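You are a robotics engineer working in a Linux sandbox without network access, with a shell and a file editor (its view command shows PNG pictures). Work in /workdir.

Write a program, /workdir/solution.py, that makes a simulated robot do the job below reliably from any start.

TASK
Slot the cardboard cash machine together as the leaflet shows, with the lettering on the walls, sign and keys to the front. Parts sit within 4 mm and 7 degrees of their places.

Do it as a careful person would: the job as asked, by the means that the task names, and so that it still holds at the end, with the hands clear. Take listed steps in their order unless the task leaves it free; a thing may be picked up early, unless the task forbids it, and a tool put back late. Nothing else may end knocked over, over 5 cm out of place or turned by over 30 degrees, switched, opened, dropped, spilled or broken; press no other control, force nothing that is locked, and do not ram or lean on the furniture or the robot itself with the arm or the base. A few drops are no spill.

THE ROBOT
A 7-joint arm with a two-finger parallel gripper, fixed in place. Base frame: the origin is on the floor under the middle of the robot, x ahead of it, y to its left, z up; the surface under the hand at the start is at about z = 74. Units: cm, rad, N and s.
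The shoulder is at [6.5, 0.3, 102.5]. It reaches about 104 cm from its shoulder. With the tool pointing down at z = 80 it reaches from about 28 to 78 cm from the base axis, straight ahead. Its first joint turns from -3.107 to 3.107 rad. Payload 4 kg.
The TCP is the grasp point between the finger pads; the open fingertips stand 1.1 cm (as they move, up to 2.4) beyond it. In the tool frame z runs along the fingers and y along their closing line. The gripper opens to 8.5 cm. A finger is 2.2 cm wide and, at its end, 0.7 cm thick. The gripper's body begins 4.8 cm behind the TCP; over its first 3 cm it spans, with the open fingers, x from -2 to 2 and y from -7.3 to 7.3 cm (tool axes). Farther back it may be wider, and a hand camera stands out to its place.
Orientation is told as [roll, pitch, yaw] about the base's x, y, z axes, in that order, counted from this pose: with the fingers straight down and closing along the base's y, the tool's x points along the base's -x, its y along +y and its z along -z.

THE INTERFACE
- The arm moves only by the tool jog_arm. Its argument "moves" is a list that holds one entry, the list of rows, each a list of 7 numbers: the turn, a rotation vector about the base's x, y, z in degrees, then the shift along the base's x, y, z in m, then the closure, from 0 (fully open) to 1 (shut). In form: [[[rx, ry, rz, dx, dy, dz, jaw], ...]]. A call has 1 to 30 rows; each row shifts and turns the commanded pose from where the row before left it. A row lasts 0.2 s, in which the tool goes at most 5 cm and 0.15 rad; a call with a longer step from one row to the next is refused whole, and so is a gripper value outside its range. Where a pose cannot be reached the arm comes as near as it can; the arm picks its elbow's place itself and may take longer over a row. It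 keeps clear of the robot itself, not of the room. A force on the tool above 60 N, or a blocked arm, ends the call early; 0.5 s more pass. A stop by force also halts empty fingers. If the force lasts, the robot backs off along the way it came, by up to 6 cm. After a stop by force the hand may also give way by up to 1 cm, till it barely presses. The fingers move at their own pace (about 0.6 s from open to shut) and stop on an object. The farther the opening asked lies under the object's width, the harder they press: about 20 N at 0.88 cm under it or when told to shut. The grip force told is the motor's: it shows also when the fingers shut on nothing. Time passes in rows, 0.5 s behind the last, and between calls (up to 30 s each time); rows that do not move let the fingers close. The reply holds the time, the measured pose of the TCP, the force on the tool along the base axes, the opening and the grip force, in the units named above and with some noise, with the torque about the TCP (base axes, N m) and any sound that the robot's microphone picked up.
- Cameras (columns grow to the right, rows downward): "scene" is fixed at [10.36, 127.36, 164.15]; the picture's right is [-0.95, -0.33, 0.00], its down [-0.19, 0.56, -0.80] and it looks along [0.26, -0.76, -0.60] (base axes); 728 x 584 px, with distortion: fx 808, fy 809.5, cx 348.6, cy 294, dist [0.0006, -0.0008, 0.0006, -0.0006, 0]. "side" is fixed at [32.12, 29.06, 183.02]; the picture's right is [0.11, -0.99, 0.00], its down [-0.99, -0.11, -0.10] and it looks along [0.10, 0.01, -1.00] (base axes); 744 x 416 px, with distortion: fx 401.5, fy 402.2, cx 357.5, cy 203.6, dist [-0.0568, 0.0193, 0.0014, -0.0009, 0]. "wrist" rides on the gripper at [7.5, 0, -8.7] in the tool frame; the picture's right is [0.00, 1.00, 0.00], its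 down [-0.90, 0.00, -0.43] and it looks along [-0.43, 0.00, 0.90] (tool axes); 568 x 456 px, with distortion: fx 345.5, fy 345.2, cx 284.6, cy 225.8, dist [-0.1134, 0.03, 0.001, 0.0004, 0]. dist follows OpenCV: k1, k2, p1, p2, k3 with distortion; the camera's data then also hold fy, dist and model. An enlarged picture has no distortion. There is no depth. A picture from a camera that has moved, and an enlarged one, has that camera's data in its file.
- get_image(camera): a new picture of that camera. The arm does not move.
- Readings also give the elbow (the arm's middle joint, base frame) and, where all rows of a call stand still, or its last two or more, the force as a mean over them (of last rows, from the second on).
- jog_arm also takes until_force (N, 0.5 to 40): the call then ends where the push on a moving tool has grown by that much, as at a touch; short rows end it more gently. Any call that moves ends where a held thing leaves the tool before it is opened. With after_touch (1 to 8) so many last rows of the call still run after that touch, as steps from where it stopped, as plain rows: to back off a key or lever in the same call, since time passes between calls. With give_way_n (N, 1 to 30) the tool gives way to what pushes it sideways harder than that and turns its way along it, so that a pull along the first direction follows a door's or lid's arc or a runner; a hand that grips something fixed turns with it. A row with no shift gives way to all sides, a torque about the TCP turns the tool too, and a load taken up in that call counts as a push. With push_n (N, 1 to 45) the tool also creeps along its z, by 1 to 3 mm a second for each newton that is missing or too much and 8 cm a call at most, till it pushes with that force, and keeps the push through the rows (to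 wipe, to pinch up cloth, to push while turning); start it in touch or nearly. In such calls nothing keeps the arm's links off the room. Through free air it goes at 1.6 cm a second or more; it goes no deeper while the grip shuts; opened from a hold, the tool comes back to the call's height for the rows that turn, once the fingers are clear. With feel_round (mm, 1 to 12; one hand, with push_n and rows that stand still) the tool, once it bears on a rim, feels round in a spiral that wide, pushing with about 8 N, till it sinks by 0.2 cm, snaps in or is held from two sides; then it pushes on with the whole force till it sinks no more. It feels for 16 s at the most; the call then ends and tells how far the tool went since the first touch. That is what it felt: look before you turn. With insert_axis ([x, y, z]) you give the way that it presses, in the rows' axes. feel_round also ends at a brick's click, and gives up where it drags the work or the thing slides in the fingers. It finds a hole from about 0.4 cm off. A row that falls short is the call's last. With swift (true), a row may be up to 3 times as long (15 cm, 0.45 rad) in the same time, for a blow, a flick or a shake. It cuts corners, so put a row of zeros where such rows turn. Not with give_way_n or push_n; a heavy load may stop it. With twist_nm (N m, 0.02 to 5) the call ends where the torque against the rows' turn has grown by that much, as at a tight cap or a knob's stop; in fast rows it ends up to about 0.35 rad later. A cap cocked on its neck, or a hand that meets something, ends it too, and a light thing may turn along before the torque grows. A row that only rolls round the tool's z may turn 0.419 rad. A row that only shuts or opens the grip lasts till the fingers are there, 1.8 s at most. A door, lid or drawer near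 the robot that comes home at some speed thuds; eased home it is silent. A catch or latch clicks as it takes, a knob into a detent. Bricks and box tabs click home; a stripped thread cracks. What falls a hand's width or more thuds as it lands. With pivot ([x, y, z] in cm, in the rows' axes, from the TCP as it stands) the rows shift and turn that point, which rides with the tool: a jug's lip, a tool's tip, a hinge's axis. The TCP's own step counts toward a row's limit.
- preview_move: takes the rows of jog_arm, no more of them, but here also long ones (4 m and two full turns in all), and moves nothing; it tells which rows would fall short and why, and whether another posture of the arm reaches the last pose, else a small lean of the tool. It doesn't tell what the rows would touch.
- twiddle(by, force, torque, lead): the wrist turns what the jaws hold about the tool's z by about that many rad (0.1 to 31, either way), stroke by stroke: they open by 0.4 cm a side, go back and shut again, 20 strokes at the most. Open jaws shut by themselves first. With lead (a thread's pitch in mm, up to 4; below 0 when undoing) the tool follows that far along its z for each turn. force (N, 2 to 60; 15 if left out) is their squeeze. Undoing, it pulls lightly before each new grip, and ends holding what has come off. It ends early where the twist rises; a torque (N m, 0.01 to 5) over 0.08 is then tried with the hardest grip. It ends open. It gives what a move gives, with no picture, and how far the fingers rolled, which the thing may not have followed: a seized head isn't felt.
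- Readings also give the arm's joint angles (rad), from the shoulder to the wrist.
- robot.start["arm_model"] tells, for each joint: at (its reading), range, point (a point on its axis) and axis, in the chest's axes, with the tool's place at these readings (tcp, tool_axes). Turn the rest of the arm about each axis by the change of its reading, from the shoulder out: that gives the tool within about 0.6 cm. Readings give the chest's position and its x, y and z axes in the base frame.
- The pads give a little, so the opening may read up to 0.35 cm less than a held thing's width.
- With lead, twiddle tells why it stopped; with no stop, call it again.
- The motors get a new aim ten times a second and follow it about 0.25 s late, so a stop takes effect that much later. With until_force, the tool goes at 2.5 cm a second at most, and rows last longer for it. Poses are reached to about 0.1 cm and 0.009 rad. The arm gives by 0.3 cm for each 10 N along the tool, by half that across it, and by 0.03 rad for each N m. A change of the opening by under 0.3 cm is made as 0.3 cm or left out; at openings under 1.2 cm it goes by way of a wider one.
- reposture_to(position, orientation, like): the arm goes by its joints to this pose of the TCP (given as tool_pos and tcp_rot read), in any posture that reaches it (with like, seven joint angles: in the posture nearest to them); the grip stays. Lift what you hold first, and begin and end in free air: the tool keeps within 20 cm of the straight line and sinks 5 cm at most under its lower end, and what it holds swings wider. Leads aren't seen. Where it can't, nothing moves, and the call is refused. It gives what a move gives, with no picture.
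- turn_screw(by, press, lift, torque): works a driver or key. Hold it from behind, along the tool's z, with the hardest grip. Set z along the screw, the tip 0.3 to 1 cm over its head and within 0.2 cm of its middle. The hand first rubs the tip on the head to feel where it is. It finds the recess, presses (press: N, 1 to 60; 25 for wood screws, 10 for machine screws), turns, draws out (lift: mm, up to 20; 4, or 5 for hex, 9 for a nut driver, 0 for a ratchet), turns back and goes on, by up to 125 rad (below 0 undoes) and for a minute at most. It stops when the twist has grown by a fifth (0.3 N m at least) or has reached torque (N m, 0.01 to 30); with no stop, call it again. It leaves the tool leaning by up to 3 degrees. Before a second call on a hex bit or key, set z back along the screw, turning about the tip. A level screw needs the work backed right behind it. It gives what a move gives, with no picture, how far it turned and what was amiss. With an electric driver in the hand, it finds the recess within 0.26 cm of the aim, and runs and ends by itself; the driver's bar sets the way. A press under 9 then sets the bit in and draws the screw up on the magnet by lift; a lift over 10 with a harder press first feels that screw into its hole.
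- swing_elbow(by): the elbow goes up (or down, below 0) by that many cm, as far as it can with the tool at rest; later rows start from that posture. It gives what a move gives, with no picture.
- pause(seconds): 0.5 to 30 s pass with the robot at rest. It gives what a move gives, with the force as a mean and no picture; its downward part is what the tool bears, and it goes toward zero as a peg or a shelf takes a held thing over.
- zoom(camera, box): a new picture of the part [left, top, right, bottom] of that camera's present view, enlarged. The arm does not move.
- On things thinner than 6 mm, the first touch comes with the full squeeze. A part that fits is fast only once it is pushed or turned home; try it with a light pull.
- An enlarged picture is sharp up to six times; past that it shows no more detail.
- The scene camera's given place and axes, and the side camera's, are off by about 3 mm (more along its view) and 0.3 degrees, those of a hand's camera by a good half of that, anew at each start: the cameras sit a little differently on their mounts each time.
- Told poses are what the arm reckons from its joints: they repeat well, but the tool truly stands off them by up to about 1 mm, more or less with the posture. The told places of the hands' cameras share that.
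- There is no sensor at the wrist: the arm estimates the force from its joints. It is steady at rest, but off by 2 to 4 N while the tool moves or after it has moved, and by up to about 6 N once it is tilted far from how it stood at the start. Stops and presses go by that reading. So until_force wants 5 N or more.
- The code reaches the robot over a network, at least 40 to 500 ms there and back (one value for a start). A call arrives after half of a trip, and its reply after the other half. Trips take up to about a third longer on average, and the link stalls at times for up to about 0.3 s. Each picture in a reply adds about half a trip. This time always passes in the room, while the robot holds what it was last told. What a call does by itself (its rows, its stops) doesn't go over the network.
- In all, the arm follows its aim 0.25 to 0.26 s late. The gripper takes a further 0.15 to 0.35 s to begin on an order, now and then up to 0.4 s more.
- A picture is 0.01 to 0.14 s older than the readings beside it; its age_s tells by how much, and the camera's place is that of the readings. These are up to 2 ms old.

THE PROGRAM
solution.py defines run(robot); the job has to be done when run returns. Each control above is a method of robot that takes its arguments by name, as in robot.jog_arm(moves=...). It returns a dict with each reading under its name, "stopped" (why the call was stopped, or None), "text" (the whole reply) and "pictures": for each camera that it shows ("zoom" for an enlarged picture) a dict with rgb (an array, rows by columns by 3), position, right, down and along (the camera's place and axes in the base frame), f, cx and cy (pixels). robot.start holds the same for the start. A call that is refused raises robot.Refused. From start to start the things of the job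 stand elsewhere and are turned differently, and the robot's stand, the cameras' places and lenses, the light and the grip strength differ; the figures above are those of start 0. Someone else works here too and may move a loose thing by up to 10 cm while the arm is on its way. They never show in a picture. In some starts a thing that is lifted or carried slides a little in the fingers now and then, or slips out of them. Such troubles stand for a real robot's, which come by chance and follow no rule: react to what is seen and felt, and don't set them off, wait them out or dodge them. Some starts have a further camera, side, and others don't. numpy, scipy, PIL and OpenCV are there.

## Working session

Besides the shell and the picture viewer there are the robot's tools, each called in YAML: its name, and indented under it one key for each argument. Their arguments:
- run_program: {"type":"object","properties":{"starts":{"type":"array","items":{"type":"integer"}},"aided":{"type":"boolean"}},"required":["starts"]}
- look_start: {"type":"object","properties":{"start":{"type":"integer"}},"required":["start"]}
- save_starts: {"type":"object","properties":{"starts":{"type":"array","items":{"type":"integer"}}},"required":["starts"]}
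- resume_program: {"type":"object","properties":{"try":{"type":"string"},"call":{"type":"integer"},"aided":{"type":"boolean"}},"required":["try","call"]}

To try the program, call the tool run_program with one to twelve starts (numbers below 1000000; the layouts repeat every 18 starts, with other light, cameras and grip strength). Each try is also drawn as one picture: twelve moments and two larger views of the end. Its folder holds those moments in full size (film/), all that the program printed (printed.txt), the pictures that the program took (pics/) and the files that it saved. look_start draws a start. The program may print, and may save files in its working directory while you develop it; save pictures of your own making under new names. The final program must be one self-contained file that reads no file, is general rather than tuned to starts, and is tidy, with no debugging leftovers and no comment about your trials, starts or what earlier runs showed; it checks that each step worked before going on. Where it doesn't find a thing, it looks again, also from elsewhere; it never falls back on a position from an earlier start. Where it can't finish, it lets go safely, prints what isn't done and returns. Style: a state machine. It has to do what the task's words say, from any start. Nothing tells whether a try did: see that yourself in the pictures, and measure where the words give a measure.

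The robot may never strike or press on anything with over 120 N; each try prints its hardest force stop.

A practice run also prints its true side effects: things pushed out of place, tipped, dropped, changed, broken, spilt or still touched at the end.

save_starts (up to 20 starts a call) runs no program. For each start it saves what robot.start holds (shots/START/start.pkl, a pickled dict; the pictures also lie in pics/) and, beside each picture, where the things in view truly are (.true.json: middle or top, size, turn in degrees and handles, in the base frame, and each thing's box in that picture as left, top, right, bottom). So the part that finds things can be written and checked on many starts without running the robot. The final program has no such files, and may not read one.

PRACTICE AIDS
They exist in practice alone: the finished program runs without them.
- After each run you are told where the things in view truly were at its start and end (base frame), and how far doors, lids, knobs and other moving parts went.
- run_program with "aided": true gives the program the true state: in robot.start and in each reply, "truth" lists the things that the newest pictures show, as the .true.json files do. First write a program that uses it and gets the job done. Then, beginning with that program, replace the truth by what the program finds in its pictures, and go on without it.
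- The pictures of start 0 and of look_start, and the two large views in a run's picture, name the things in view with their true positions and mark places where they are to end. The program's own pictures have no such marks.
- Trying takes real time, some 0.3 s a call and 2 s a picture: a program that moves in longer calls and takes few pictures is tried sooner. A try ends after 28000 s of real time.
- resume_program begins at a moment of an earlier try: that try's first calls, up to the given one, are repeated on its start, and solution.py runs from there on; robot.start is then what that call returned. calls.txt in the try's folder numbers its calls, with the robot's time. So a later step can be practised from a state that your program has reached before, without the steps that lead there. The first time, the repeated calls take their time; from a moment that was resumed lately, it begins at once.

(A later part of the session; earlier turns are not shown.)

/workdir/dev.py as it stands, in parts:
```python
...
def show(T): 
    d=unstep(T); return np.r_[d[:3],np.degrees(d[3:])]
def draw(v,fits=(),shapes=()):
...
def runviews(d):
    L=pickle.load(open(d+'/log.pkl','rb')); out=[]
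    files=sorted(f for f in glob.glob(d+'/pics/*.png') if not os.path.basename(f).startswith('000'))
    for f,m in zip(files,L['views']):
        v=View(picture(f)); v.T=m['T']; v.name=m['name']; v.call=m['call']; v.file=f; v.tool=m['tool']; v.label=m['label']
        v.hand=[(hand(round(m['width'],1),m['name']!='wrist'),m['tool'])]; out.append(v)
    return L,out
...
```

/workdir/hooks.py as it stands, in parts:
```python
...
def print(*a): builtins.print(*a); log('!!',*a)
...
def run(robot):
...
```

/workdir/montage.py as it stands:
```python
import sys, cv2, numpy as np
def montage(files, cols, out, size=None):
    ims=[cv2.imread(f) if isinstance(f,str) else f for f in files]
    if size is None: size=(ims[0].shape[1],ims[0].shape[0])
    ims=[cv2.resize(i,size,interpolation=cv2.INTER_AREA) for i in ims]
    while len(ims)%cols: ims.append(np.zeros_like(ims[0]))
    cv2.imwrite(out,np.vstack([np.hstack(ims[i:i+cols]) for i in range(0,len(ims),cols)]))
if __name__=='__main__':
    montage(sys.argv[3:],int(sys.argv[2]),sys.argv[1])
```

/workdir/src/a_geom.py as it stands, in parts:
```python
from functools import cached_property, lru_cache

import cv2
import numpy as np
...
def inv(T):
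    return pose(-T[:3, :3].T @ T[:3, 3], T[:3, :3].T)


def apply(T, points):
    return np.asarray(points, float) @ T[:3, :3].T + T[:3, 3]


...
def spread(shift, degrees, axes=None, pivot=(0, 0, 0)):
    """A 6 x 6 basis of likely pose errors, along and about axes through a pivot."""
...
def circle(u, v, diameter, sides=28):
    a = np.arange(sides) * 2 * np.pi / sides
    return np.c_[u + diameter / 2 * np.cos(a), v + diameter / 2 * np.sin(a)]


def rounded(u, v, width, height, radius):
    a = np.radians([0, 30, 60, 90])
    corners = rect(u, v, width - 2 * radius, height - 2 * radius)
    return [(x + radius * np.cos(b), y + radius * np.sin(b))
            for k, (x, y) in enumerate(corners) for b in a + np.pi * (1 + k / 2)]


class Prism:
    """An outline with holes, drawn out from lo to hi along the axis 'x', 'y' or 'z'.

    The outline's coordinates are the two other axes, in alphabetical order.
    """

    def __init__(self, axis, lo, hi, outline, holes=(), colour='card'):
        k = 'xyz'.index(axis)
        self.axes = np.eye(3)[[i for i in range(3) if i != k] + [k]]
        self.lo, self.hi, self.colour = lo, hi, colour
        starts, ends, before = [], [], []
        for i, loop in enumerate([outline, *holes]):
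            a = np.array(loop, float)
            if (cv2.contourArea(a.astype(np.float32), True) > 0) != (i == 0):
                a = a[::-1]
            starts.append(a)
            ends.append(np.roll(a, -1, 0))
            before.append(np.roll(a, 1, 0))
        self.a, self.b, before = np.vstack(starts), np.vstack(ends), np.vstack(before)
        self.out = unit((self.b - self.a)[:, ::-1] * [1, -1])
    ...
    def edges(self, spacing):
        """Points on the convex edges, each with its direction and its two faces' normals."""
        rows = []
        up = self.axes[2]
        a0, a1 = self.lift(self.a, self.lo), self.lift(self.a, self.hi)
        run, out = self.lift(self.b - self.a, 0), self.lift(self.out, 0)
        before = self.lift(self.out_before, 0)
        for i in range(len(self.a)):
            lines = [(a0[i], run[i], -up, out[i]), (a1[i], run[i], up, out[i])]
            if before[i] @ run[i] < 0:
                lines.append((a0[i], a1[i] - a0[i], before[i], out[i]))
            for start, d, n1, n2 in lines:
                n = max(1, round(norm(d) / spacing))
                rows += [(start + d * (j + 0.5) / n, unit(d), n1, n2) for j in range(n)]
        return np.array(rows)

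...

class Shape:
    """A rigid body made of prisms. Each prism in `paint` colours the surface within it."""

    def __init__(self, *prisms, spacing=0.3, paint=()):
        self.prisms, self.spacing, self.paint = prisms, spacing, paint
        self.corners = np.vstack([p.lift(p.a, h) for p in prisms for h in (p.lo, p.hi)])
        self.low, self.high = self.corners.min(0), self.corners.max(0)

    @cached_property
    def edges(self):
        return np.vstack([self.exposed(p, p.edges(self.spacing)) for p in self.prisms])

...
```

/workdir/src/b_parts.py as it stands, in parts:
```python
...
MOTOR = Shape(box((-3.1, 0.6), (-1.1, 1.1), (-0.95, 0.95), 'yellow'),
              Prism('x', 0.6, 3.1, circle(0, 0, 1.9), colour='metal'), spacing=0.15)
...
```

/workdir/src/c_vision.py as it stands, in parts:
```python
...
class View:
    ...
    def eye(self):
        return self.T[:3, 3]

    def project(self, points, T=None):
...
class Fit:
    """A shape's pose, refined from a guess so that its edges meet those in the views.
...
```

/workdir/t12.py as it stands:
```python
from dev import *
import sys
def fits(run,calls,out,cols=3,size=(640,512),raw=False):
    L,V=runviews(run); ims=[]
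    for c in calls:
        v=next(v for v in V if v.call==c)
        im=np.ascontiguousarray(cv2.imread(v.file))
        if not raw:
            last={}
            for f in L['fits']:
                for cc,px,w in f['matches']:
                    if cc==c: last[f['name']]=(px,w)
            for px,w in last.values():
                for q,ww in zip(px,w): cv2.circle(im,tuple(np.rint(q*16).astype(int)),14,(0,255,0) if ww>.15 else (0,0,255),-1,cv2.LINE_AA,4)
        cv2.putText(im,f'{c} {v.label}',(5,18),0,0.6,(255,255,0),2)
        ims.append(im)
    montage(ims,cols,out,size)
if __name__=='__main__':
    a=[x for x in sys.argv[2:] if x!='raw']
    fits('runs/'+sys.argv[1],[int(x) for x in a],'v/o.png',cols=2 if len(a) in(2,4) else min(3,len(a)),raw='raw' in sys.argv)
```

run_program:
  starts: [5,0]

```text
start 5: the program ran to its end; ended at 255 s after 196 calls; force stops 0; side effects: cm sleeve broken; picture: runs/013_start5/film.png
truly, at the start (base frame, cm): yellow motor middle [34.2, -9.5, 75.7], turned 179.0 degrees; red battery middle [36.4, 9.3, 77.2], turned 77.0 degrees; card sleeve middle [36.8, 2.0, 77.5], turned -5.0 degrees; white receipt roll middle [32.0, 7.7, 75.5], turned 74.0 degrees; roller bearer middle [40.0, 58.5, 77.4], turned 0.0 degrees; roller bearer middle [40.0, 54.3, 77.4], turned 0.0 degrees; note roller middle [37.0, 46.5, 76.3], turned 0.0 degrees; note roller middle [42.0, 46.5, 76.3], turned 0.0 degrees; play money bundle middle [35.6, 34.7, 75.4], turned 74.0 degrees; side wall middle [43.0, 67.5, 82.9], turned 0.0 degrees; side wall middle [43.0, 63.0, 82.9], turned 0.0 degrees; front wall middle [55.0, 0.0, 77.8], turned -90.0 degrees; back wall middle [65.0, 0.0, 81.8], turned -90.0 degrees; screen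 panel middle [60.0, 0.0, 78.8], turned -90.0 degrees; deck panel middle [60.8, 57.5, 77.0], turned -90.0 degrees; key block middle [32.5, 17.4, 75.2], turned 111.0 degrees
truly, at the end (base frame, cm): yellow motor middle [34.2, -9.5, 75.7], turned 179.0 degrees; red battery middle [36.4, 9.3, 77.2], turned 77.0 degrees; card sleeve middle [36.8, 1.9, 77.5], turned -4.0 degrees; white receipt roll middle [32.0, 7.7, 75.5], turned 74.0 degrees; roller bearer middle [40.0, 58.5, 77.4], turned 0.0 degrees; roller bearer middle [40.0, 54.3, 77.4], turned 0.0 degrees; note roller middle [37.0, 46.5, 76.3], turned 0.0 degrees; note roller middle [42.0, 46.5, 76.3], turned 0.0 degrees; play money bundle middle [35.6, 34.7, 75.4], turned 74.0 degrees; side wall middle [43.0, 67.5, 82.9], turned 0.0 degrees; side wall middle [43.0, 63.0, 82.9], turned 0.0 degrees; front wall middle [55.0, 0.0, 77.8], turned -90.0 degrees; back wall middle [65.0, 0.0, 81.8], turned -90.0 degrees; screen panel middle [60.0, 0.0, 78.8], turned -90.0 degrees; deck panel middle [60.8, 57.5, 77.0], turned -90.0 degrees; key block middle [32.5, 17.4, 75.2], turned 111.0 degrees

start 0: the program ran to its end; ended at 243 s after 197 calls; force stops 0; side effects: none; picture: runs/013_start0/film.png
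truly, at the start (base frame, cm): yellow motor middle [34.4, 25.8, 75.7], turned 2.0 degrees; red battery middle [34.0, -4.7, 77.2], turned -123.0 degrees; card sleeve middle [34.4, 4.8, 77.5], turned 61.0 degrees; white receipt roll middle [34.0, 9.9, 76.3], turned -178.0 degrees; roller bearer middle [40.0, 58.5, 77.4], turned 0.0 degrees; roller bearer middle [40.0, 54.3, 77.4], turned 0.0 degrees; note roller middle [37.0, 46.5, 76.3], turned 0.0 degrees; note roller middle [42.0, 46.5, 76.3], turned 0.0 degrees; play money bundle middle [36.6, 33.0, 75.4], turned 117.0 degrees; side wall middle [43.0, 67.5, 82.9], turned 0.0 degrees; side wall middle [43.0, 63.0, 82.9], turned 0.0 degrees; front wall middle [55.0, 0.0, 77.8], turned -90.0 degrees; back wall middle [65.0, 0.0, 81.8], turned -90.0 degrees; screen panel middle [60.0, 0.0, 78.8], turned -90.0 degrees; deck panel middle [60.8, 57.5, 77.0], turned -90.0 degrees; key block middle [33.3, 18.5, 75.4], turned -102.0 degrees
truly, at the end (base frame, cm): yellow motor middle [34.4, 25.8, 75.7], turned 2.0 degrees; red battery middle [34.0, -4.7, 77.2], turned -123.0 degrees; card sleeve middle [34.3, 4.7, 77.5], turned 60.0 degrees; white receipt roll middle [34.0, 9.9, 76.3], turned -178.0 degrees; roller bearer middle [40.0, 58.5, 77.4], turned 0.0 degrees; roller bearer middle [40.0, 54.3, 77.4], turned 0.0 degrees; note roller middle [37.0, 46.5, 76.3], turned 0.0 degrees; note roller middle [42.0, 46.5, 76.3], turned 0.0 degrees; play money bundle middle [36.6, 33.0, 75.4], turned 117.0 degrees; side wall middle [43.0, 67.5, 82.9], turned 0.0 degrees; side wall middle [43.0, 63.0, 82.9], turned 0.0 degrees; front wall middle [55.0, 0.0, 77.8], turned -90.0 degrees; back wall middle [65.0, 0.0, 81.8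], turned -90.0 degrees; screen panel middle [60.0, 0.0, 78.8], turned -90.0 degrees; deck panel middle [60.8, 57.5, 77.0], turned -90.0 degrees; key block middle [33.3, 18.5, 75.4], turned -102.0 degrees
```

```bash
cd /workdir && for s in 5 0; do awk '/card sleeve:plan/{p=1} p' runs/013_start$s/dev.txt | grep -v fit | awk '/jog 1 t|asked|grasp/{print}' | sed -E 's/\[[^]]*\] F \[[^]]*\]//' | cut -c1-110 | head -58 | paste - - - - - | sed 's/  */ /g; s/jog 1 t//g'; grep '##' runs/013_start$s/dev.txt; done
```

```text
 choose_grasp c1.43 w6.2 o6.8 r7.3 tcp[ 0.00 -0.84 1.53] z[ 0.00 -0.00 -1.00] cam[ 0.00 1.00 -0.00] 1s	 34  44.1 w 6.83 0.0 2s 	 35  45.4 w 6.21 0.0 2s 	 36  46.3 w 6.21 0.0 1s 	asked 6.2
 37  47.2 w 6.23 0.1 2s 	 38  48.1 w 6.21 0.1 2s 	 39  49.3 w 7.04 0.2 2s 	 40  50.6 w 6.16 2.4 3s 	 41  51.5 w 6.21 2.1 2s 
asked 6.1	 42  52.4 w 6.16 2.3 2s 	 43  53.3 w 6.21 2.2 2s 	 44  54.4 w 6.97 0.0 2s 	 45  55.6 w 6.07 14.0 4s 
 46  56.5 w 6.07 13.7 3s 	asked 5.9	 47  57.4 w 6.07 13.7 2s 	 48  58.3 w 6.07 14.2 2s 	 49  59.6 w 7.04 0.1 4s 
 50  61.5 w 5.31 33.5 6s heard:crack	 51  62.4 w 5.31 33.3 3s 	asked 0	 52  63.3 w 5.31 33.6 2s 	 53  64.2 w 5.31 33.3 2s 
 54  65.4 w 6.97 0.1 3s 	 choose_grasp c0.66 w1.8 o2.8 r2.9 tcp[-0.02 0.00 2.12] z[-0.00 0.00 -1.00] cam[-1.00 0.00 0.00] 0s	 61  74.2 w 2.81 0.0 1s 	 62  75.5 w 1.89 0.0 2s 	 63  76.3 w 1.89 0.1 2s 
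asked 1.85	 64  77.2 w 1.89 0.1 3s 	 66  78.4 w 1.89 0.0 3s 	 67  79.7 w 2.6 0.1 2s 	 68  81.0 w 1.79 0.2 2s 
 69  81.9 w 1.79 0.8 2s 	asked 1.75	 70  82.7 w 1.79 0.1 3s 	 72  83.9 w 1.79 0.3 2s 	 73  85.2 w 2.6 0.1 2s 
 74  86.5 w 1.79 5.8 2s 	 75  87.3 w 1.79 5.3 2s 	asked 1.65	 76  88.2 w 1.79 5.8 3s 	 78  89.4 w 1.79 5.6 2s 
 79  90.7 w 2.65 0.1 2s 	 80  92.2 w 1.77 11.2 3s 	 81  93.0 w 1.77 10.9 3s 	asked 1.55	 82  93.9 w 1.77 10.7 3s 
 84  95.1 w 1.77 10.5 2s 	 85  96.4 w 2.6 0.1 3s 	 86  97.9 w 1.77 18.7 3s 	 87  98.7 w 1.77 19.1 1s 	asked 1.4
 88  99.6 w 1.77 18.8 3s 	 90  100.8 w 1.77 19.1 2s 	 91  102.1 w 2.55 0.0 3s 		
## v.35 sd [0.04 0.04 0.04 0.00 0.00 0.00]
##   down 0.3 [ 0.05  0.00 -0.29]
##   down 0.3 [ 0.01  0.00 -0.30]
##   down 0.9 [-0.08 -0.05 -0.92]
## v1.5 sd [0.02 0.05 0.02 0.00 0.00 0.00]
##   down 0.3 [-0.01  0.02 -0.32]
##   down 0.3 [ 0.00  0.02 -0.34]
##   down 0.9 [-0.06 -0.05 -0.91]
## v1.5t.8 sd [0.03 0.05 0.03 0.00 0.04 0.08]
##   down 0.3 [ 0.04  0.01 -0.26]
##   down 0.3 [-0.01 -0.01 -0.33]
##   down 0.9 [ 0.00  0.00 -0.93]
## v1.5t.8y2 sd [0.03 0.03 0.05 0.06 0.07 0.20]
##   down 0.3 [-0.05  0.00 -0.36]
##   down 0.3 [ 0.05 -0.01 -0.25]
##   down 0.9 [-0.01  0.02 -0.92]
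## v.7t.4 sd [0.04 0.05 0.05 0.00 0.00 0.00]
##   down 0.3 [ 0.00 -0.14 -0.23]
##   down 0.3 [ 0.01  0.06 -0.40]
##   down 0.9 [-0.01  0.03 -0.90]
## none sd [0.03 0.05 0.03 0.00 0.03 0.00]
##   down 0.3 [ 0.01  0.01 -0.36]
##   down 0.3 [ 0.02  0.02 -0.31]
##   down 0.9 [-0.01 -0.04 -0.87]
 choose_grasp c0.73 w6.2 o7.2 r7.3 tcp[ 0.00 -0.04 1.53] z[ 0.00 -0.00 -1.00] cam[ 0.00 -1.00 0.00] 0s	 35  51.7 w 7.19 0.0 2s 	 36  52.9 w 6.25 0.1 2s 	 37  53.6 w 6.25 0.0 2s 	asked 6.2
 38  54.4 w 6.25 0.0 2s 	 39  55.2 w 6.25 0.0 2s 	 40  56.1 w 7.0 0.0 1s 	 41  57.3 w 6.16 6.9 3s 	 42  58.9 w 6.2 1.1 5s stopped in row 1: the held thing left the tool; the commanded pose is now the
asked 6.1	 43  59.6 w 6.2 1.4 3s 	 44  60.4 w 6.2 1.9 2s 	 45  61.6 w 7.0 0.1 2s 	 46  62.7 w 6.16 4.7 3s 
 47  63.5 w 6.16 5.2 1s 	asked 5.9	 48  64.2 w 6.16 5.0 2s 	 49  65.0 w 6.16 4.8 2s 	 50  66.2 w 6.93 0.0 2s 
 51  67.8 w 6.07 19.4 4s 	 52  68.6 w 6.07 19.9 2s 	asked 0	 53  69.4 w 6.07 19.3 1s 	 54  70.1 w 6.07 19.3 2s 
 55  71.1 w 7.04 0.0 2s 	 choose_grasp c0.67 w1.8 o2.8 r2.9 tcp[-0.02 0.00 2.12] z[-0.00 0.00 -1.00] cam[ 1.00 0.00 -0.00] 0s	 62  79.0 w 2.79 0.1 1s 	 63  80.1 w 1.8 0.2 2s 	 64  80.9 w 1.8 0.0 2s 
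asked 1.85	 65  81.7 w 1.8 0.0 2s 	 67  82.5 w 1.8 0.0 2s 	 68  83.7 w 2.6 0.0 2s 	 69  84.7 w 1.8 1.1 2s 
 70  85.5 w 1.8 1.4 2s 	asked 1.75	 71  86.2 w 1.8 1.6 2s 	 73  87.1 w 1.8 0.8 1s 	 74  88.1 w 2.55 0.1 2s 
 75  89.3 w 1.8 1.7 2s 	 76  90.0 w 1.8 2.3 2s 	asked 1.65	 77  90.8 w 1.8 1.8 2s 	 79  91.7 w 1.8 2.1 2s 
 80  92.7 w 2.55 0.0 2s 	 81  93.8 w 1.8 4.1 3s 	 82  94.6 w 1.8 3.6 2s 	asked 1.55	 83  95.4 w 1.8 2.8 2s 
 85  96.3 w 1.8 3.6 2s 	 86  97.4 w 2.55 0.1 2s 	 87  98.4 w 1.8 7.4 2s 	 88  99.2 w 1.8 7.4 3s 	asked 1.4
 89  99.9 w 1.76 7.1 2s 	 91  100.9 w 1.76 7.6 1s 	 92  102.6 w 2.64 0.0 3s 		
## v.35 sd [0.04 0.02 0.02 0.05 0.05 0.02]
##   down 0.3 [ 0.03  0.01 -0.38]
##   down 0.3 [-0.04  0.00 -0.27]
##   down 0.9 [ 0.06 -0.04 -0.95]
## v1.5 sd [0.06 0.02 0.04 0.07 0.05 0.02]
##   down 0.3 [ 0.07 -0.02 -0.24]
##   down 0.3 [-0.03 -0.02 -0.30]
##   down 0.9 [-0.03  0.02 -0.93]
## v1.5t.8 sd [0.03 0.04 0.03 0.10 0.00 0.00]
##   down 0.3 [ 0.02  0.03 -0.30]
##   down 0.3 [ 0.01  0.02 -0.28]
##   down 0.9 [-0.03 -0.03 -0.93]
## v1.5t.8y2 sd [0.05 0.03 0.03 0.06 0.15 0.25]
##   down 0.3 [ 0.01  0.00 -0.26]
##   down 0.3 [ 0.02  0.05 -0.24]
##   down 0.9 [-0.07 -0.03 -0.95]
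## v.7t.4 sd [0.04 0.07 0.05 0.00 0.03 0.01]
##   down 0.3 [ 0.01  0.05 -0.29]
##   down 0.3 [ 0.02  0.00 -0.30]
##   down 0.9 [ 0.02  0.00 -0.88]
## none sd [0.02 0.05 0.03 0.00 0.00 0.00]
##   down 0.3 [ 0.01  0.01 -0.38]
##   down 0.3 [ 0.00  0.01 -0.26]
##   down 0.9 [-0.01 -0.02 -0.88]
```

```bash
cd /workdir
for s in 0 5; do grep -E "^==|fit (MOTOR|BATT)" runs/012_start$s/dev.txt | awk '/battery:approach/{p=1} /roll:plan/{p=0} p' | grep -v "==.*\(insert\|grip\|carry\|release\|choose\|plan\)" | cut -c1-120 | head -40; done
```

```text
== battery:approach call 29 real 55
     fit BATTERY [32] [-0.17  0.07 -0.03  0.10 -0.09  1.71] 0.78 174 sd [0.00 0.02 0.04]
     fit BATTERY [32] [-0.00  0.01 -0.01  0.02 -0.03  0.02] 0.78 174 sd [0.00 0.02 0.04]
     fit MOTOR [33] [-0.01  0.02 -0.02 -1.22  0.14 -0.30] 1.00 120 sd [0.02 0.11 0.10]
== battery:align call 41 real 97
     fit BATTERY [42, 43] [ 0.02  0.00  0.04  0.38  0.60 -0.45] 0.85 283 sd [0.00 0.01 0.01]
     fit BATTERY [42, 43] [ 0.02 -0.00  0.05  0.34  0.49 -0.28] 0.85 284 sd [0.00 0.01 0.01]
== battery:align call 49 real 113
     fit BATTERY [50, 51] [ 0.01 -0.01  0.01  0.46  0.07 -0.36] 0.86 280 sd [0.00 0.01 0.01]
     fit BATTERY [50, 51] [ 0.01  0.01  0.00  0.04  0.09 -0.19] 0.86 276 sd [0.00 0.01 0.01]
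== battery:align call 69 real 155
     fit BATTERY [70, 71] [ 0.01 -0.01  0.00  0.52 -0.08 -0.27] 0.88 280 sd [0.00 0.01 0.01]
     fit BATTERY [70, 71] [ 0.00 -0.00 -0.00  0.12 -0.05 -0.11] 0.86 279 sd [0.00 0.01 0.01]
== battery:align call 90 real 202
     fit BATTERY [91, 92] [-0.00  0.01 -0.01 -0.04  0.07 -0.03] 0.85 286 sd [0.00 0.01 0.01]
     fit BATTERY [91, 92] [ 0.00  0.00 -0.01  0.36  0.07 -0.10] 0.86 286 sd [0.00 0.01 0.01]
== battery:verify call 108 real 243
     fit BATTERY [109, 110] [-0.01  0.08 -0.22 -1.04 -0.40  0.73] 0.90 307 sd [0.00 0.01 0.01]
== motor:approach call 110 real 246
     fit MOTOR [113] [-0.04 -0.03 -0.10  0.08 -0.10  0.20] 0.77 178 sd [0.02 0.00 0.04]
     fit MOTOR [113] [-0.04 -0.00 -0.07  0.07 -0.12 -0.11] 0.83 174 sd [0.02 0.00 0.04]
== motor:align call 121 real 268
     fit MOTOR [122, 123] [ 0.07  0.02  0.26 -0.34 -1.10 -0.70] 0.76 323 sd [0.00 0.00 0.01]
     fit MOTOR [122, 123] [ 0.00  0.00  0.00 -0.06  0.03 -0.09] 0.75 323 sd [0.00 0.00 0.01]
== motor:align call 127 real 281
     fit MOTOR [128, 129] [-0.02 -0.01  0.05 -0.09  2.15  0.50] 0.69 323 sd [0.01 0.00 0.01]
     fit MOTOR [128, 129] [ 0.00 -0.00 -0.00 -0.00 -0.10  0.12] 0.69 324 sd [0.00 0.00 0.01]
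== motor:align call 148 real 335
     fit MOTOR [149, 150] [ 0.00 -0.00 -0.02  0.47 -1.00  1.02] 0.73 339 sd [0.00 0.00 0.01]
     fit MOTOR [149, 150] [-0.01  0.01 -0.00  0.09 -0.28  0.25] 0.70 324 sd [0.00 0.00 0.01]
== motor:align call 165 real 380
     fit MOTOR [166, 167] [ 0.02 -0.01  0.05  0.06 -2.15  0.96] 0.76 336 sd [0.01 0.00 0.01]
     fit MOTOR [166, 167] [ 0.00 -0.00 -0.00  0.01 -0.14  0.13] 0.76 324 sd [0.00 0.00 0.01]
== motor:verify call 182 real 426
     fit MOTOR [183, 184] [-0.05 -0.10 -0.23 -0.85 -2.41 -0.92] 0.79 310 sd [0.00 0.00 0.01]
== battery:approach call 28 real 49
     fit BATTERY [31] [-0.10 -0.09 -0.01  0.24 -0.19  1.87] 0.78 174 sd [0.01 0.02 0.04]
     fit BATTERY [31] [ 0.01  0.03 -0.03  0.33 -0.16 -0.07] 0.84 173 sd [0.00 0.02 0.04]
     fit MOTOR [32] [-0.06 -0.10 -0.09  0.43  1.00  3.51] 0.99 120 sd [0.03 0.11 0.10]
== battery:align call 39 real 81
     fit BATTERY [40, 41] [ 0.02  0.19  0.05  0.00 -0.32  0.43] 0.82 248 sd [0.00 0.01 0.01]
     fit BATTERY [40, 41] [0.00 0.01 0.00 0.05 0.08 0.11] 0.86 237 sd [0.00 0.01 0.01]
== battery:align call 47 real 101
     fit BATTERY [48, 49] [ 0.01 -0.02 -0.03 -0.18 -0.10  0.55] 0.82 246 sd [0.00 0.01 0.01]
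     fit BATTERY [48, 49] [ 0.00 -0.02 -0.02 -0.25 -0.03  0.17] 0.86 249 sd [0.00 0.01 0.01]
== battery:verify call 57 real 124
     fit BATTERY [58, 59] [ 0.04 -0.05 -0.11  1.48 -0.34  0.45] 0.88 303 sd [0.00 0.01 0.01]
== motor:approach call 59 real 128
     fit MOTOR [62] [ 0.01  0.03 -0.04  0.03 -0.01  0.37] 0.82 148 sd [0.03 0.00 0.04]
     fit MOTOR [62] [ 0.01  0.00 -0.02  0.02 -0.04 -0.00] 0.82 148 sd [0.03 0.00 0.04]
== motor:align call 71 real 156
     fit MOTOR [72, 73] [ 0.42 -0.00 -0.40  0.42 -3.53  0.64] 0.70 267 sd [0.01 0.00 0.02]
     fit MOTOR [72, 73] [ 0.00 -0.00 -0.01  0.10  0.00  0.01] 0.69 264 sd [0.01 0.00 0.01]
== motor:verify call 78 real 171
     fit MOTOR [79, 80] [-0.17 -0.05  0.19 -0.64  5.18 -0.31] 0.83 245 sd [0.01 0.00 0.01]
== motor:recover call 80 real 173
== motor:approach call 81 real 175
     fit MOTOR [84] [-0.04  0.02  0.03  3.57 -0.48 -0.57] 0.89 175 sd [0.02 0.00 0.04]
     fit MOTOR [84] [0.00 0.00 0.00 0.03 0.02 0.06] 0.89 175 sd [0.02 0.00 0.04]
== motor:align call 92 real 198
     fit MOTOR [93, 94] [-0.47 -0.02  0.07 -0.35 -2.45  0.08] 0.64 267 sd [0.01 0.00 0.01]
     fit MOTOR [93, 94] [-0.01 -0.02 -0.02  0.06  0.11  0.24] 0.66 251 sd [0.01 0.00 0.01]
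== motor:align call 100 real 215
     fit MOTOR [101, 102] [ 0.41  0.04  0.04  0.09  2.56 -0.15] 0.65 288 sd [0.01 0.00 0.01]
     fit MOTOR [101, 102] [ 0.01  0.01  0.01  0.02 -0.04 -0.14] 0.66 287 sd [0.01 0.00 0.01]
== motor:align call 122 real 269
     fit MOTOR [123, 124] [ 0.07  0.01  0.03 -0.52 -0.25 -0.80] 0.73 273 sd [0.01 0.00 0.01]
     fit MOTOR [123, 124] [ 0.05  0.02  0.01 -0.10  0.09 -0.28] 0.72 274 sd [0.01 0.00 0.01]
== motor:align call 143 real 321
     fit MOTOR [144, 145] [ 0.05  0.05  0.09  0.71 -1.70  0.11] 0.76 271 sd [0.01 0.00 0.01]
     fit MOTOR [144, 145] [ 0.03  0.00  0.05 -0.03 -0.80 -0.45] 0.75 272 sd [0.01 0.00 0.01]
== motor:verify call 161 real 371
     fit MOTOR [162, 163] [ 0.00 -0.15 -0.22 -2.52 -1.15  0.99] 0.89 265 sd [0.01 0.00 0.01]
```

```bash
cd /workdir && python t12.py 012_start0 113 122 123 183 42 43
```

```text
(no output)
```

View /workdir/v/o.png

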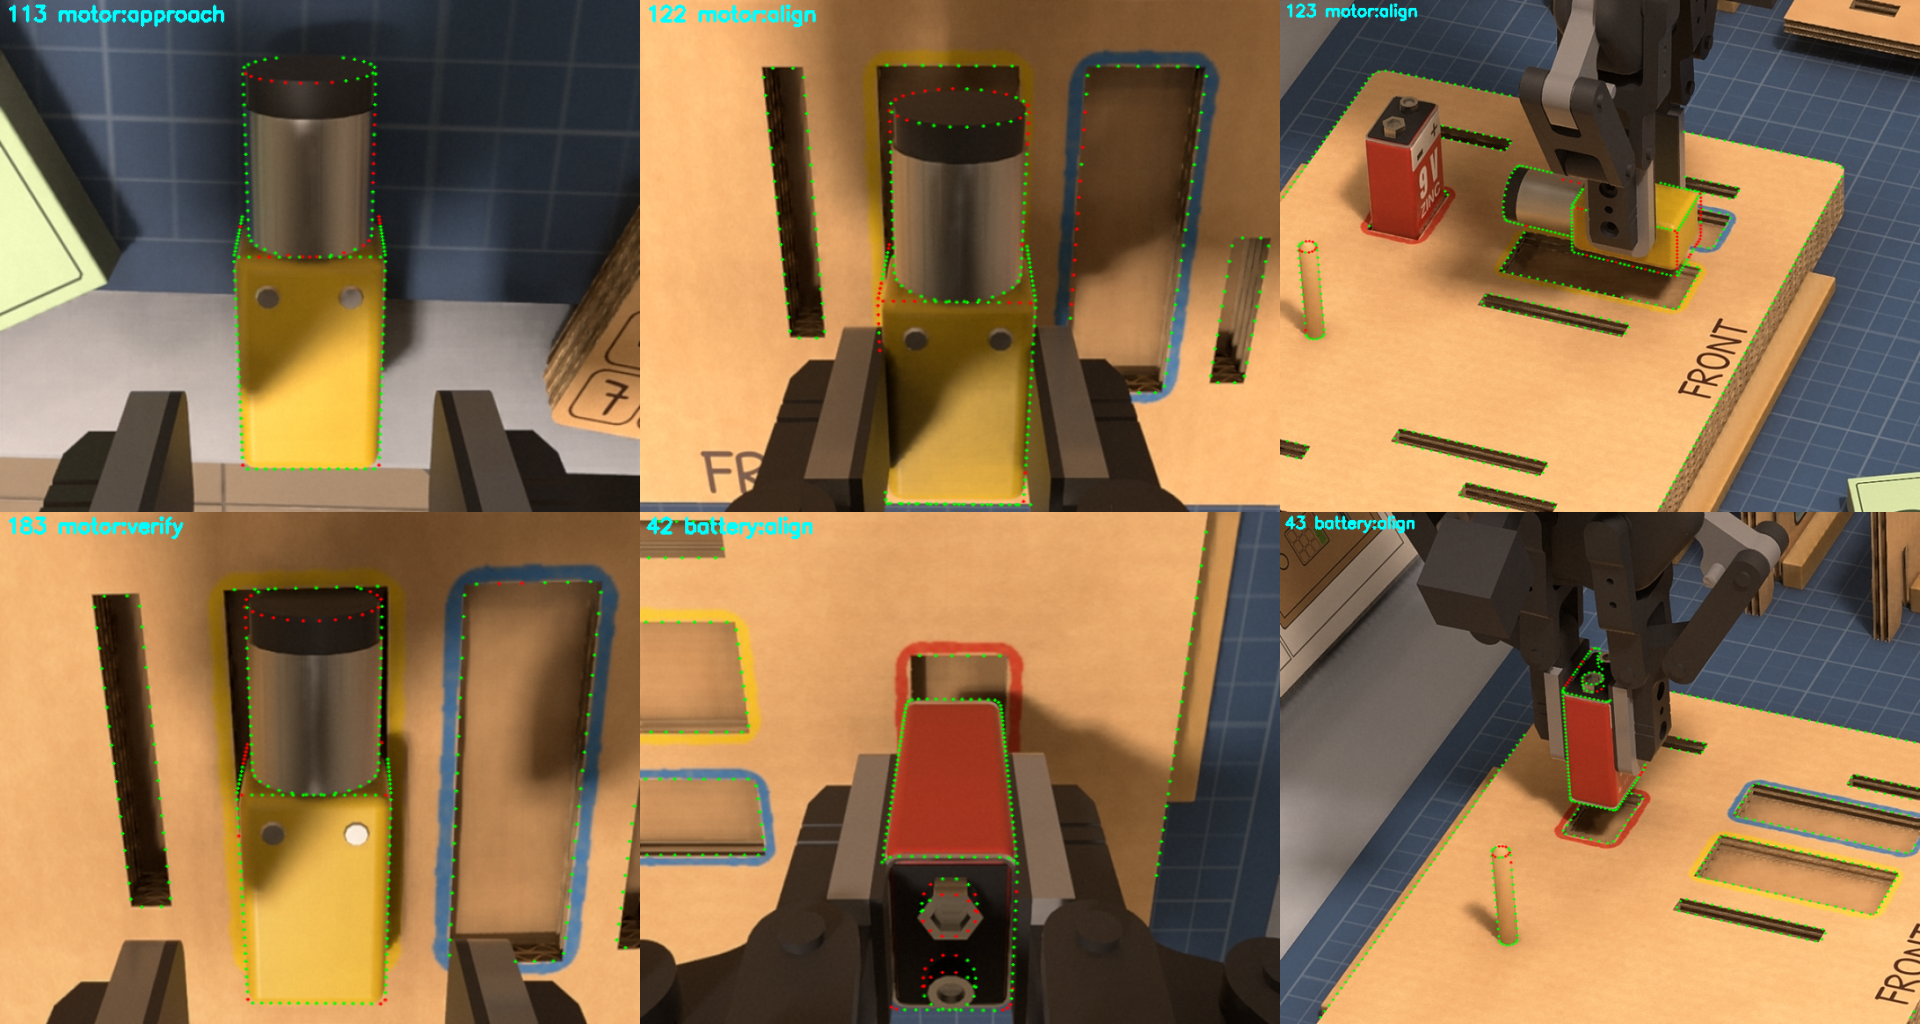

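```bash
cd /workdir && python - <<'E'
import re
p='src/a_geom.py'; s=open(p).read()
s=s.replace('''    The outline's coordinates are the two other axes, in alphabetical order.
    """

    def __init__(self, axis, lo, hi, outline, holes=(), colour='card'):
        k = 'xyz'.index(axis)
        self.axes = np.eye(3)[[i for i in range(3) if i != k] + [k]]
        self.lo, self.hi, self.colour = lo, hi, colour
''','''    The outline's coordinates are the two other axes, in alphabetical order.
    rims: which of its two ends have edges that show.
    """

    def __init__(self, axis, lo, hi, outline, holes=(), colour='card', rims=(True, True)):
        k = 'xyz'.index(axis)
        self.axes = np.eye(3)[[i for i in range(3) if i != k] + [k]]
        self.lo, self.hi, self.colour, self.rims = lo, hi, colour, rims
''')
s=s.replace('''            lines = [(a0[i], run[i], -up, out[i]), (a1[i], run[i], up, out[i])]
''','''            lines = list(compress([(a0[i], run[i], -up, out[i]), (a1[i], run[i], up, out[i])], self.rims))
''')
s=s.replace("from functools import cached_property, lru_cache\n","from functools import cached_property, lru_cache\nfrom itertools import compress\n")
s=s.replace('''class Shape:
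''','''def soft_box(middle, size, radius, colour):
    """The three prisms that make up a box with rounded edges."""
    return [Prism(axis, middle[k] - size[k] / 2 + radius, middle[k] + size[k] / 2 - radius,
                  rounded(*np.delete(middle, k), *np.delete(size, k), radius), colour=colour, rims=(False, False))
            for k, axis in enumerate('xyz')]


class Shape:
''')
open(p,'w').write(s)
E
cat > t13.py <<'E'
from dev import *
import sys
RV={}
def cases(runs,name,labels=('align','verify','approach')):
    out=[]
    for r in runs:
        if r not in RV: RV[r]=runviews('runs/'+r)
        L,V=RV[r]; by={v.call:v for v in V}; last={}
        for f in L['fits']:
            if f['name']==name and f['label'].split(':')[1] in labels and (by[f['calls'][0]].name=='wrist'): last[f['calls'][0]]=f
        for f in last.values():
            vs=[by[c] for c in f['calls']]
            for v,T in zip(vs,f['viewT']): v.T=T
            out.append([vs,f['T'],f['label'],r])
    return out
def quality(f):
    w=[]
    for v,p,px,n,worth in f.matches:
        r=((v.project(apply(f.T,p))-px)*n).sum(1); w.append(np.mean((worth>0.1)*np.exp(-0.5*(r/1.0)**2)))
    return np.mean(w) if w else 0
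class Quick(Fit):
    @staticmethod
    def search(sets,total,scale): return np.zeros(len(total))
def total(make,x,C,update=False):
    S=make(*x); q=[]
    for c in C:
        f=(Fit if update else Quick)(S,c[1],spread(0.12,1.5),c[0],(),200); q.append(quality(f))
        if update: c[1]=f.T
    return np.mean(q)
def tune(make,x,C,steps=(0.1,0.05,0.025)):
    x=np.array(x,float)
    for h in steps:
        total(make,x,C,True); best=total(make,x,C)
        for i in range(len(x)):
            for sgn in (1,-1):
                moved=False
                while True:
                    y=x.copy(); y[i]+=sgn*h; q=total(make,y,C)
                    if q>best+0.001: x,best,moved=y,q,True
                    else: break
                if moved: break
        print(h,x,round(best,3),flush=True)
    return x
def sheet(S,C,out='v/o.png',n=6):
    ims=[]
    for c in C:
        f=Fit(S,c[1],spread(0.12,1.5),c[0],(),300); ims+=[draw(v,[f]) for v in c[0]]
    montage(ims[:n],3,out,(640,512))
if __name__=='__main__':
    R=['012_start0','012_start5']
    C=cases(R,'MOTOR'); C=[c for c in C if len(c[0])==2][::2]; print(len(C),total(lambda:MOTOR,[],C))
    def motor(a,w,h,r,d,b,c):
        return Shape(*soft_box((0.6-a/2,0,0),(a,w,h),r,'yellow'),Prism('x',0.5,c,circle(0,0,d),colour='metal',rims=(0,1)),Prism('x',c-.02,b,circle(0,0,d),colour='metal',rims=(0,1)),spacing=0.15)
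    x=tune(motor,[3.7,2.2,1.9,0.2,1.9,3.1,2.5],C); sheet(motor(*x),C[::2])
E
time python t13.py
```

```text
6 0.4865613764267948
0.1 [3.6 2.2 1.9 0.2 1.9 3.1 2.7] 0.692
0.05 [3.6  2.2  1.9  0.2  1.9  3.15 2.65] 0.697
0.025 [3.6   2.225 1.9   0.2   1.925 3.15  2.65 ] 0.72
real	0m11.738s
user	0m11.419s
sys	0m0.453s
```

View /workdir/v/o.png

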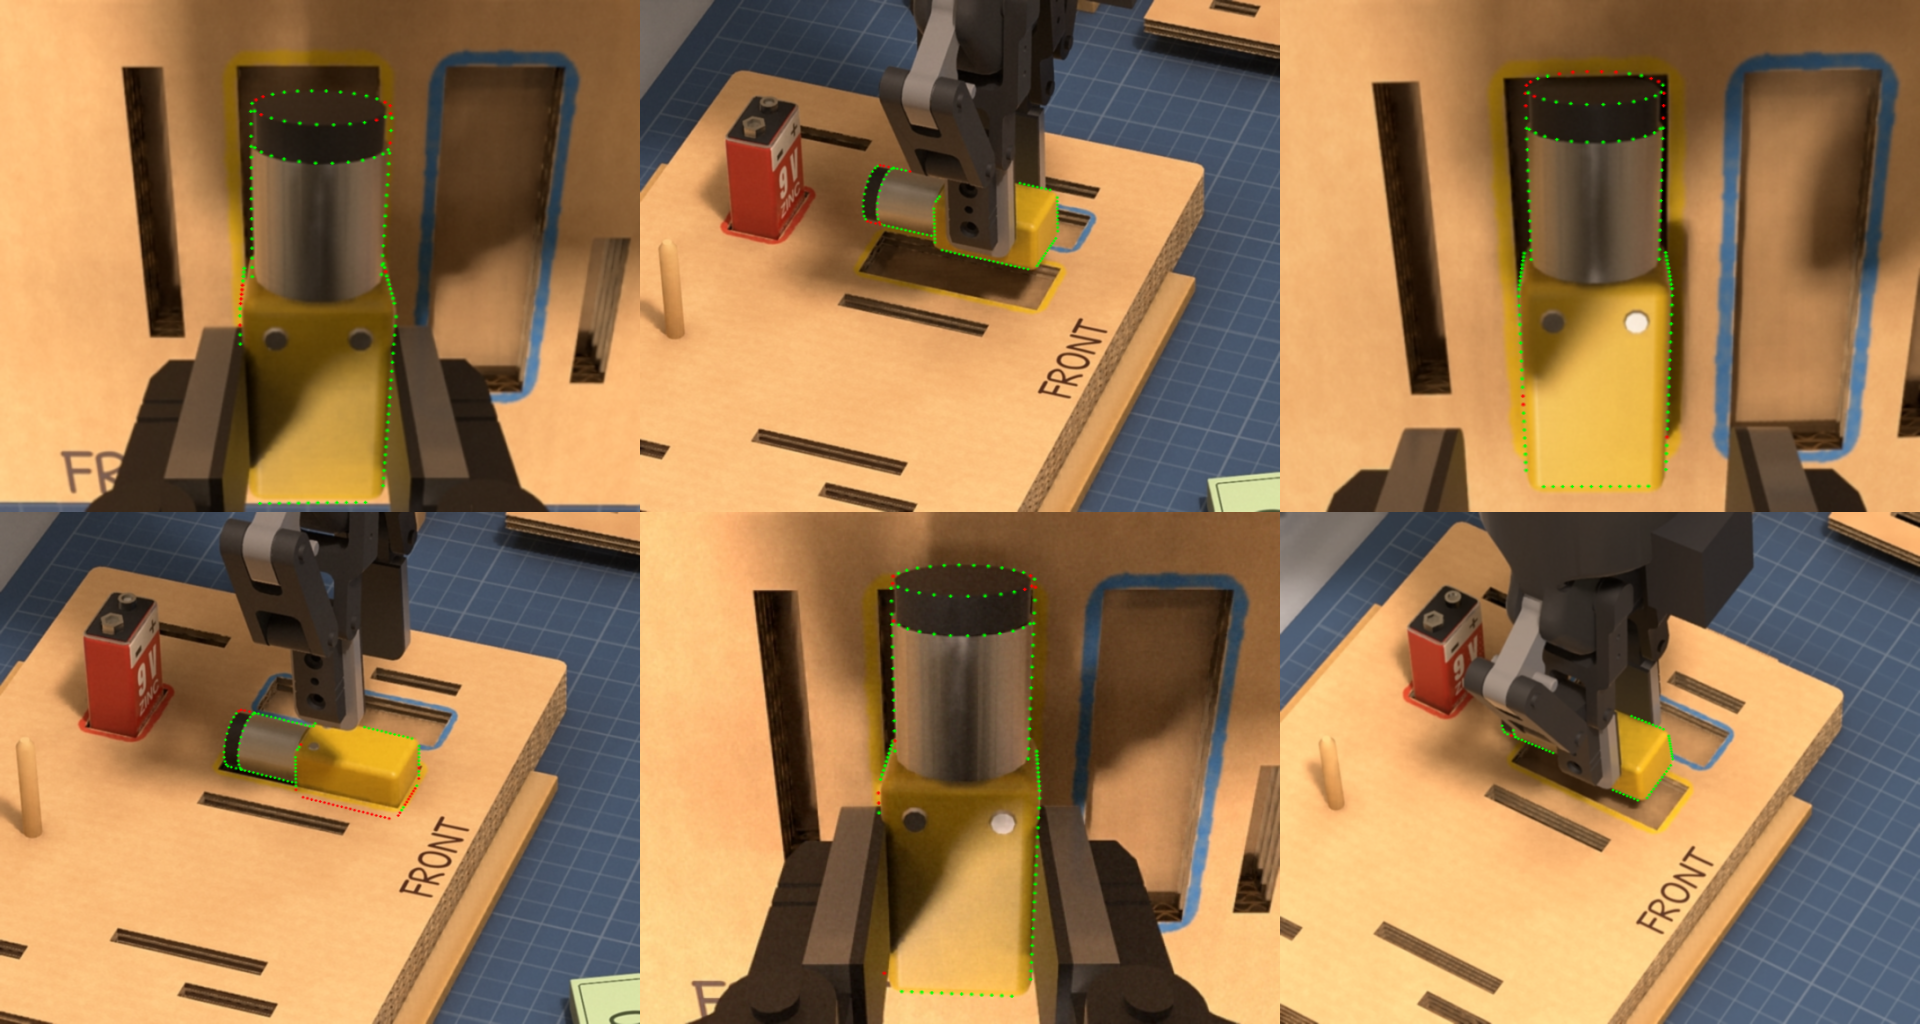

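```bash
cd /workdir && cat > t14.py <<'E'
from t13 import *
R=['012_start0','012_start5']
C=cases(R,'MOTOR',('align','approach')); print(len(C))
def motor(a,w,h,r,d,b,c):
    return Shape(*soft_box((0.5-a/2,0,0),(a,w,h),r,'yellow'),Prism('x',0.5,c,circle(0,0,d),colour='metal'),Prism('x',c,b,circle(0,0,d),colour='metal',rims=(0,1)),spacing=0.15)
x=tune(motor,[3.6,2.2,1.9,0.2,1.9,3.1,2.6],C)
for c in C: print(c[2],c[3],show(inv(c[1])@Fit(motor(*x),c[1],spread(.3,4),c[0]).T))
C2=cases(R,'BATTERY',('align','approach')); print(len(C2))
def battery(a,w,h,r,d,y,t):
    return Shape(*soft_box((0,0,h/2-2.4),(a,w,h),r,'red'),*(Prism('z', h-2.4, t, circle(0, s*y, d, 12), colour='any',rims=(0,1)) for s in (-1,1)),spacing=.15)
y=tune(battery,[1.7,2.6,4.5,.2,.7,.63,2.4],C2)
sheet(battery(*y),C2[::3])
E
time python t14.py
```

```text
12
0.1 [3.6 2.2 1.9 0.2 1.9 3.  2.6] 0.65
0.05 [3.65 2.2  1.9  0.2  1.9  3.   2.55] 0.679
0.025 [3.65  2.175 1.9   0.2   1.925 3.    2.575] 0.699
motor:approach 012_start0 [-0.014 -0.003 -0.004  0.101 -0.745 -0.168]
motor:align 012_start0 [ 0.003 -0.006 -0.017  1.483 -0.26   0.247]
motor:align 012_start0 [-0.002 -0.004 -0.008  0.196  0.036  0.094]
motor:align 012_start0 [-0.001 -0.003 -0.006 -0.149 -0.033  0.115]
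motor:align 012_start0 [-0.002 -0.003 -0.007 -0.16   0.006  0.063]
motor:approach 012_start5 [ 0.005  0.001 -0.023 -0.264  0.757 -0.016]
motor:align 012_start5 [-0.032 -0.035  0.398 -1.352  9.387  0.277]
motor:approach 012_start5 [-0.004 -0.001  0.027 -0.071 -0.872  0.07 ]
motor:align 012_start5 [ 0.547  0.06   0.14   2.098  0.479 -0.798]
motor:align 012_start5 [-0.003  0.003  0.021  1.965 -0.332 -0.073]
motor:align 012_start5 [ 0.003  0.001  0.012  1.781  0.033 -0.165]
motor:align 012_start5 [ 0.003 -0.002  0.005  0.768 -0.031 -0.109]
8
0.1 [1.7  2.6  4.5  0.2  0.8  0.63 2.4 ] 0.76
0.05 [1.7  2.6  4.45 0.15 0.8  0.63 2.4 ] 0.746
0.025 [1.7   2.625 4.45  0.15  0.775 0.63  2.4  ] 0.768
real	0m25.739s
user	0m27.546s
sys	0m0.273s
```

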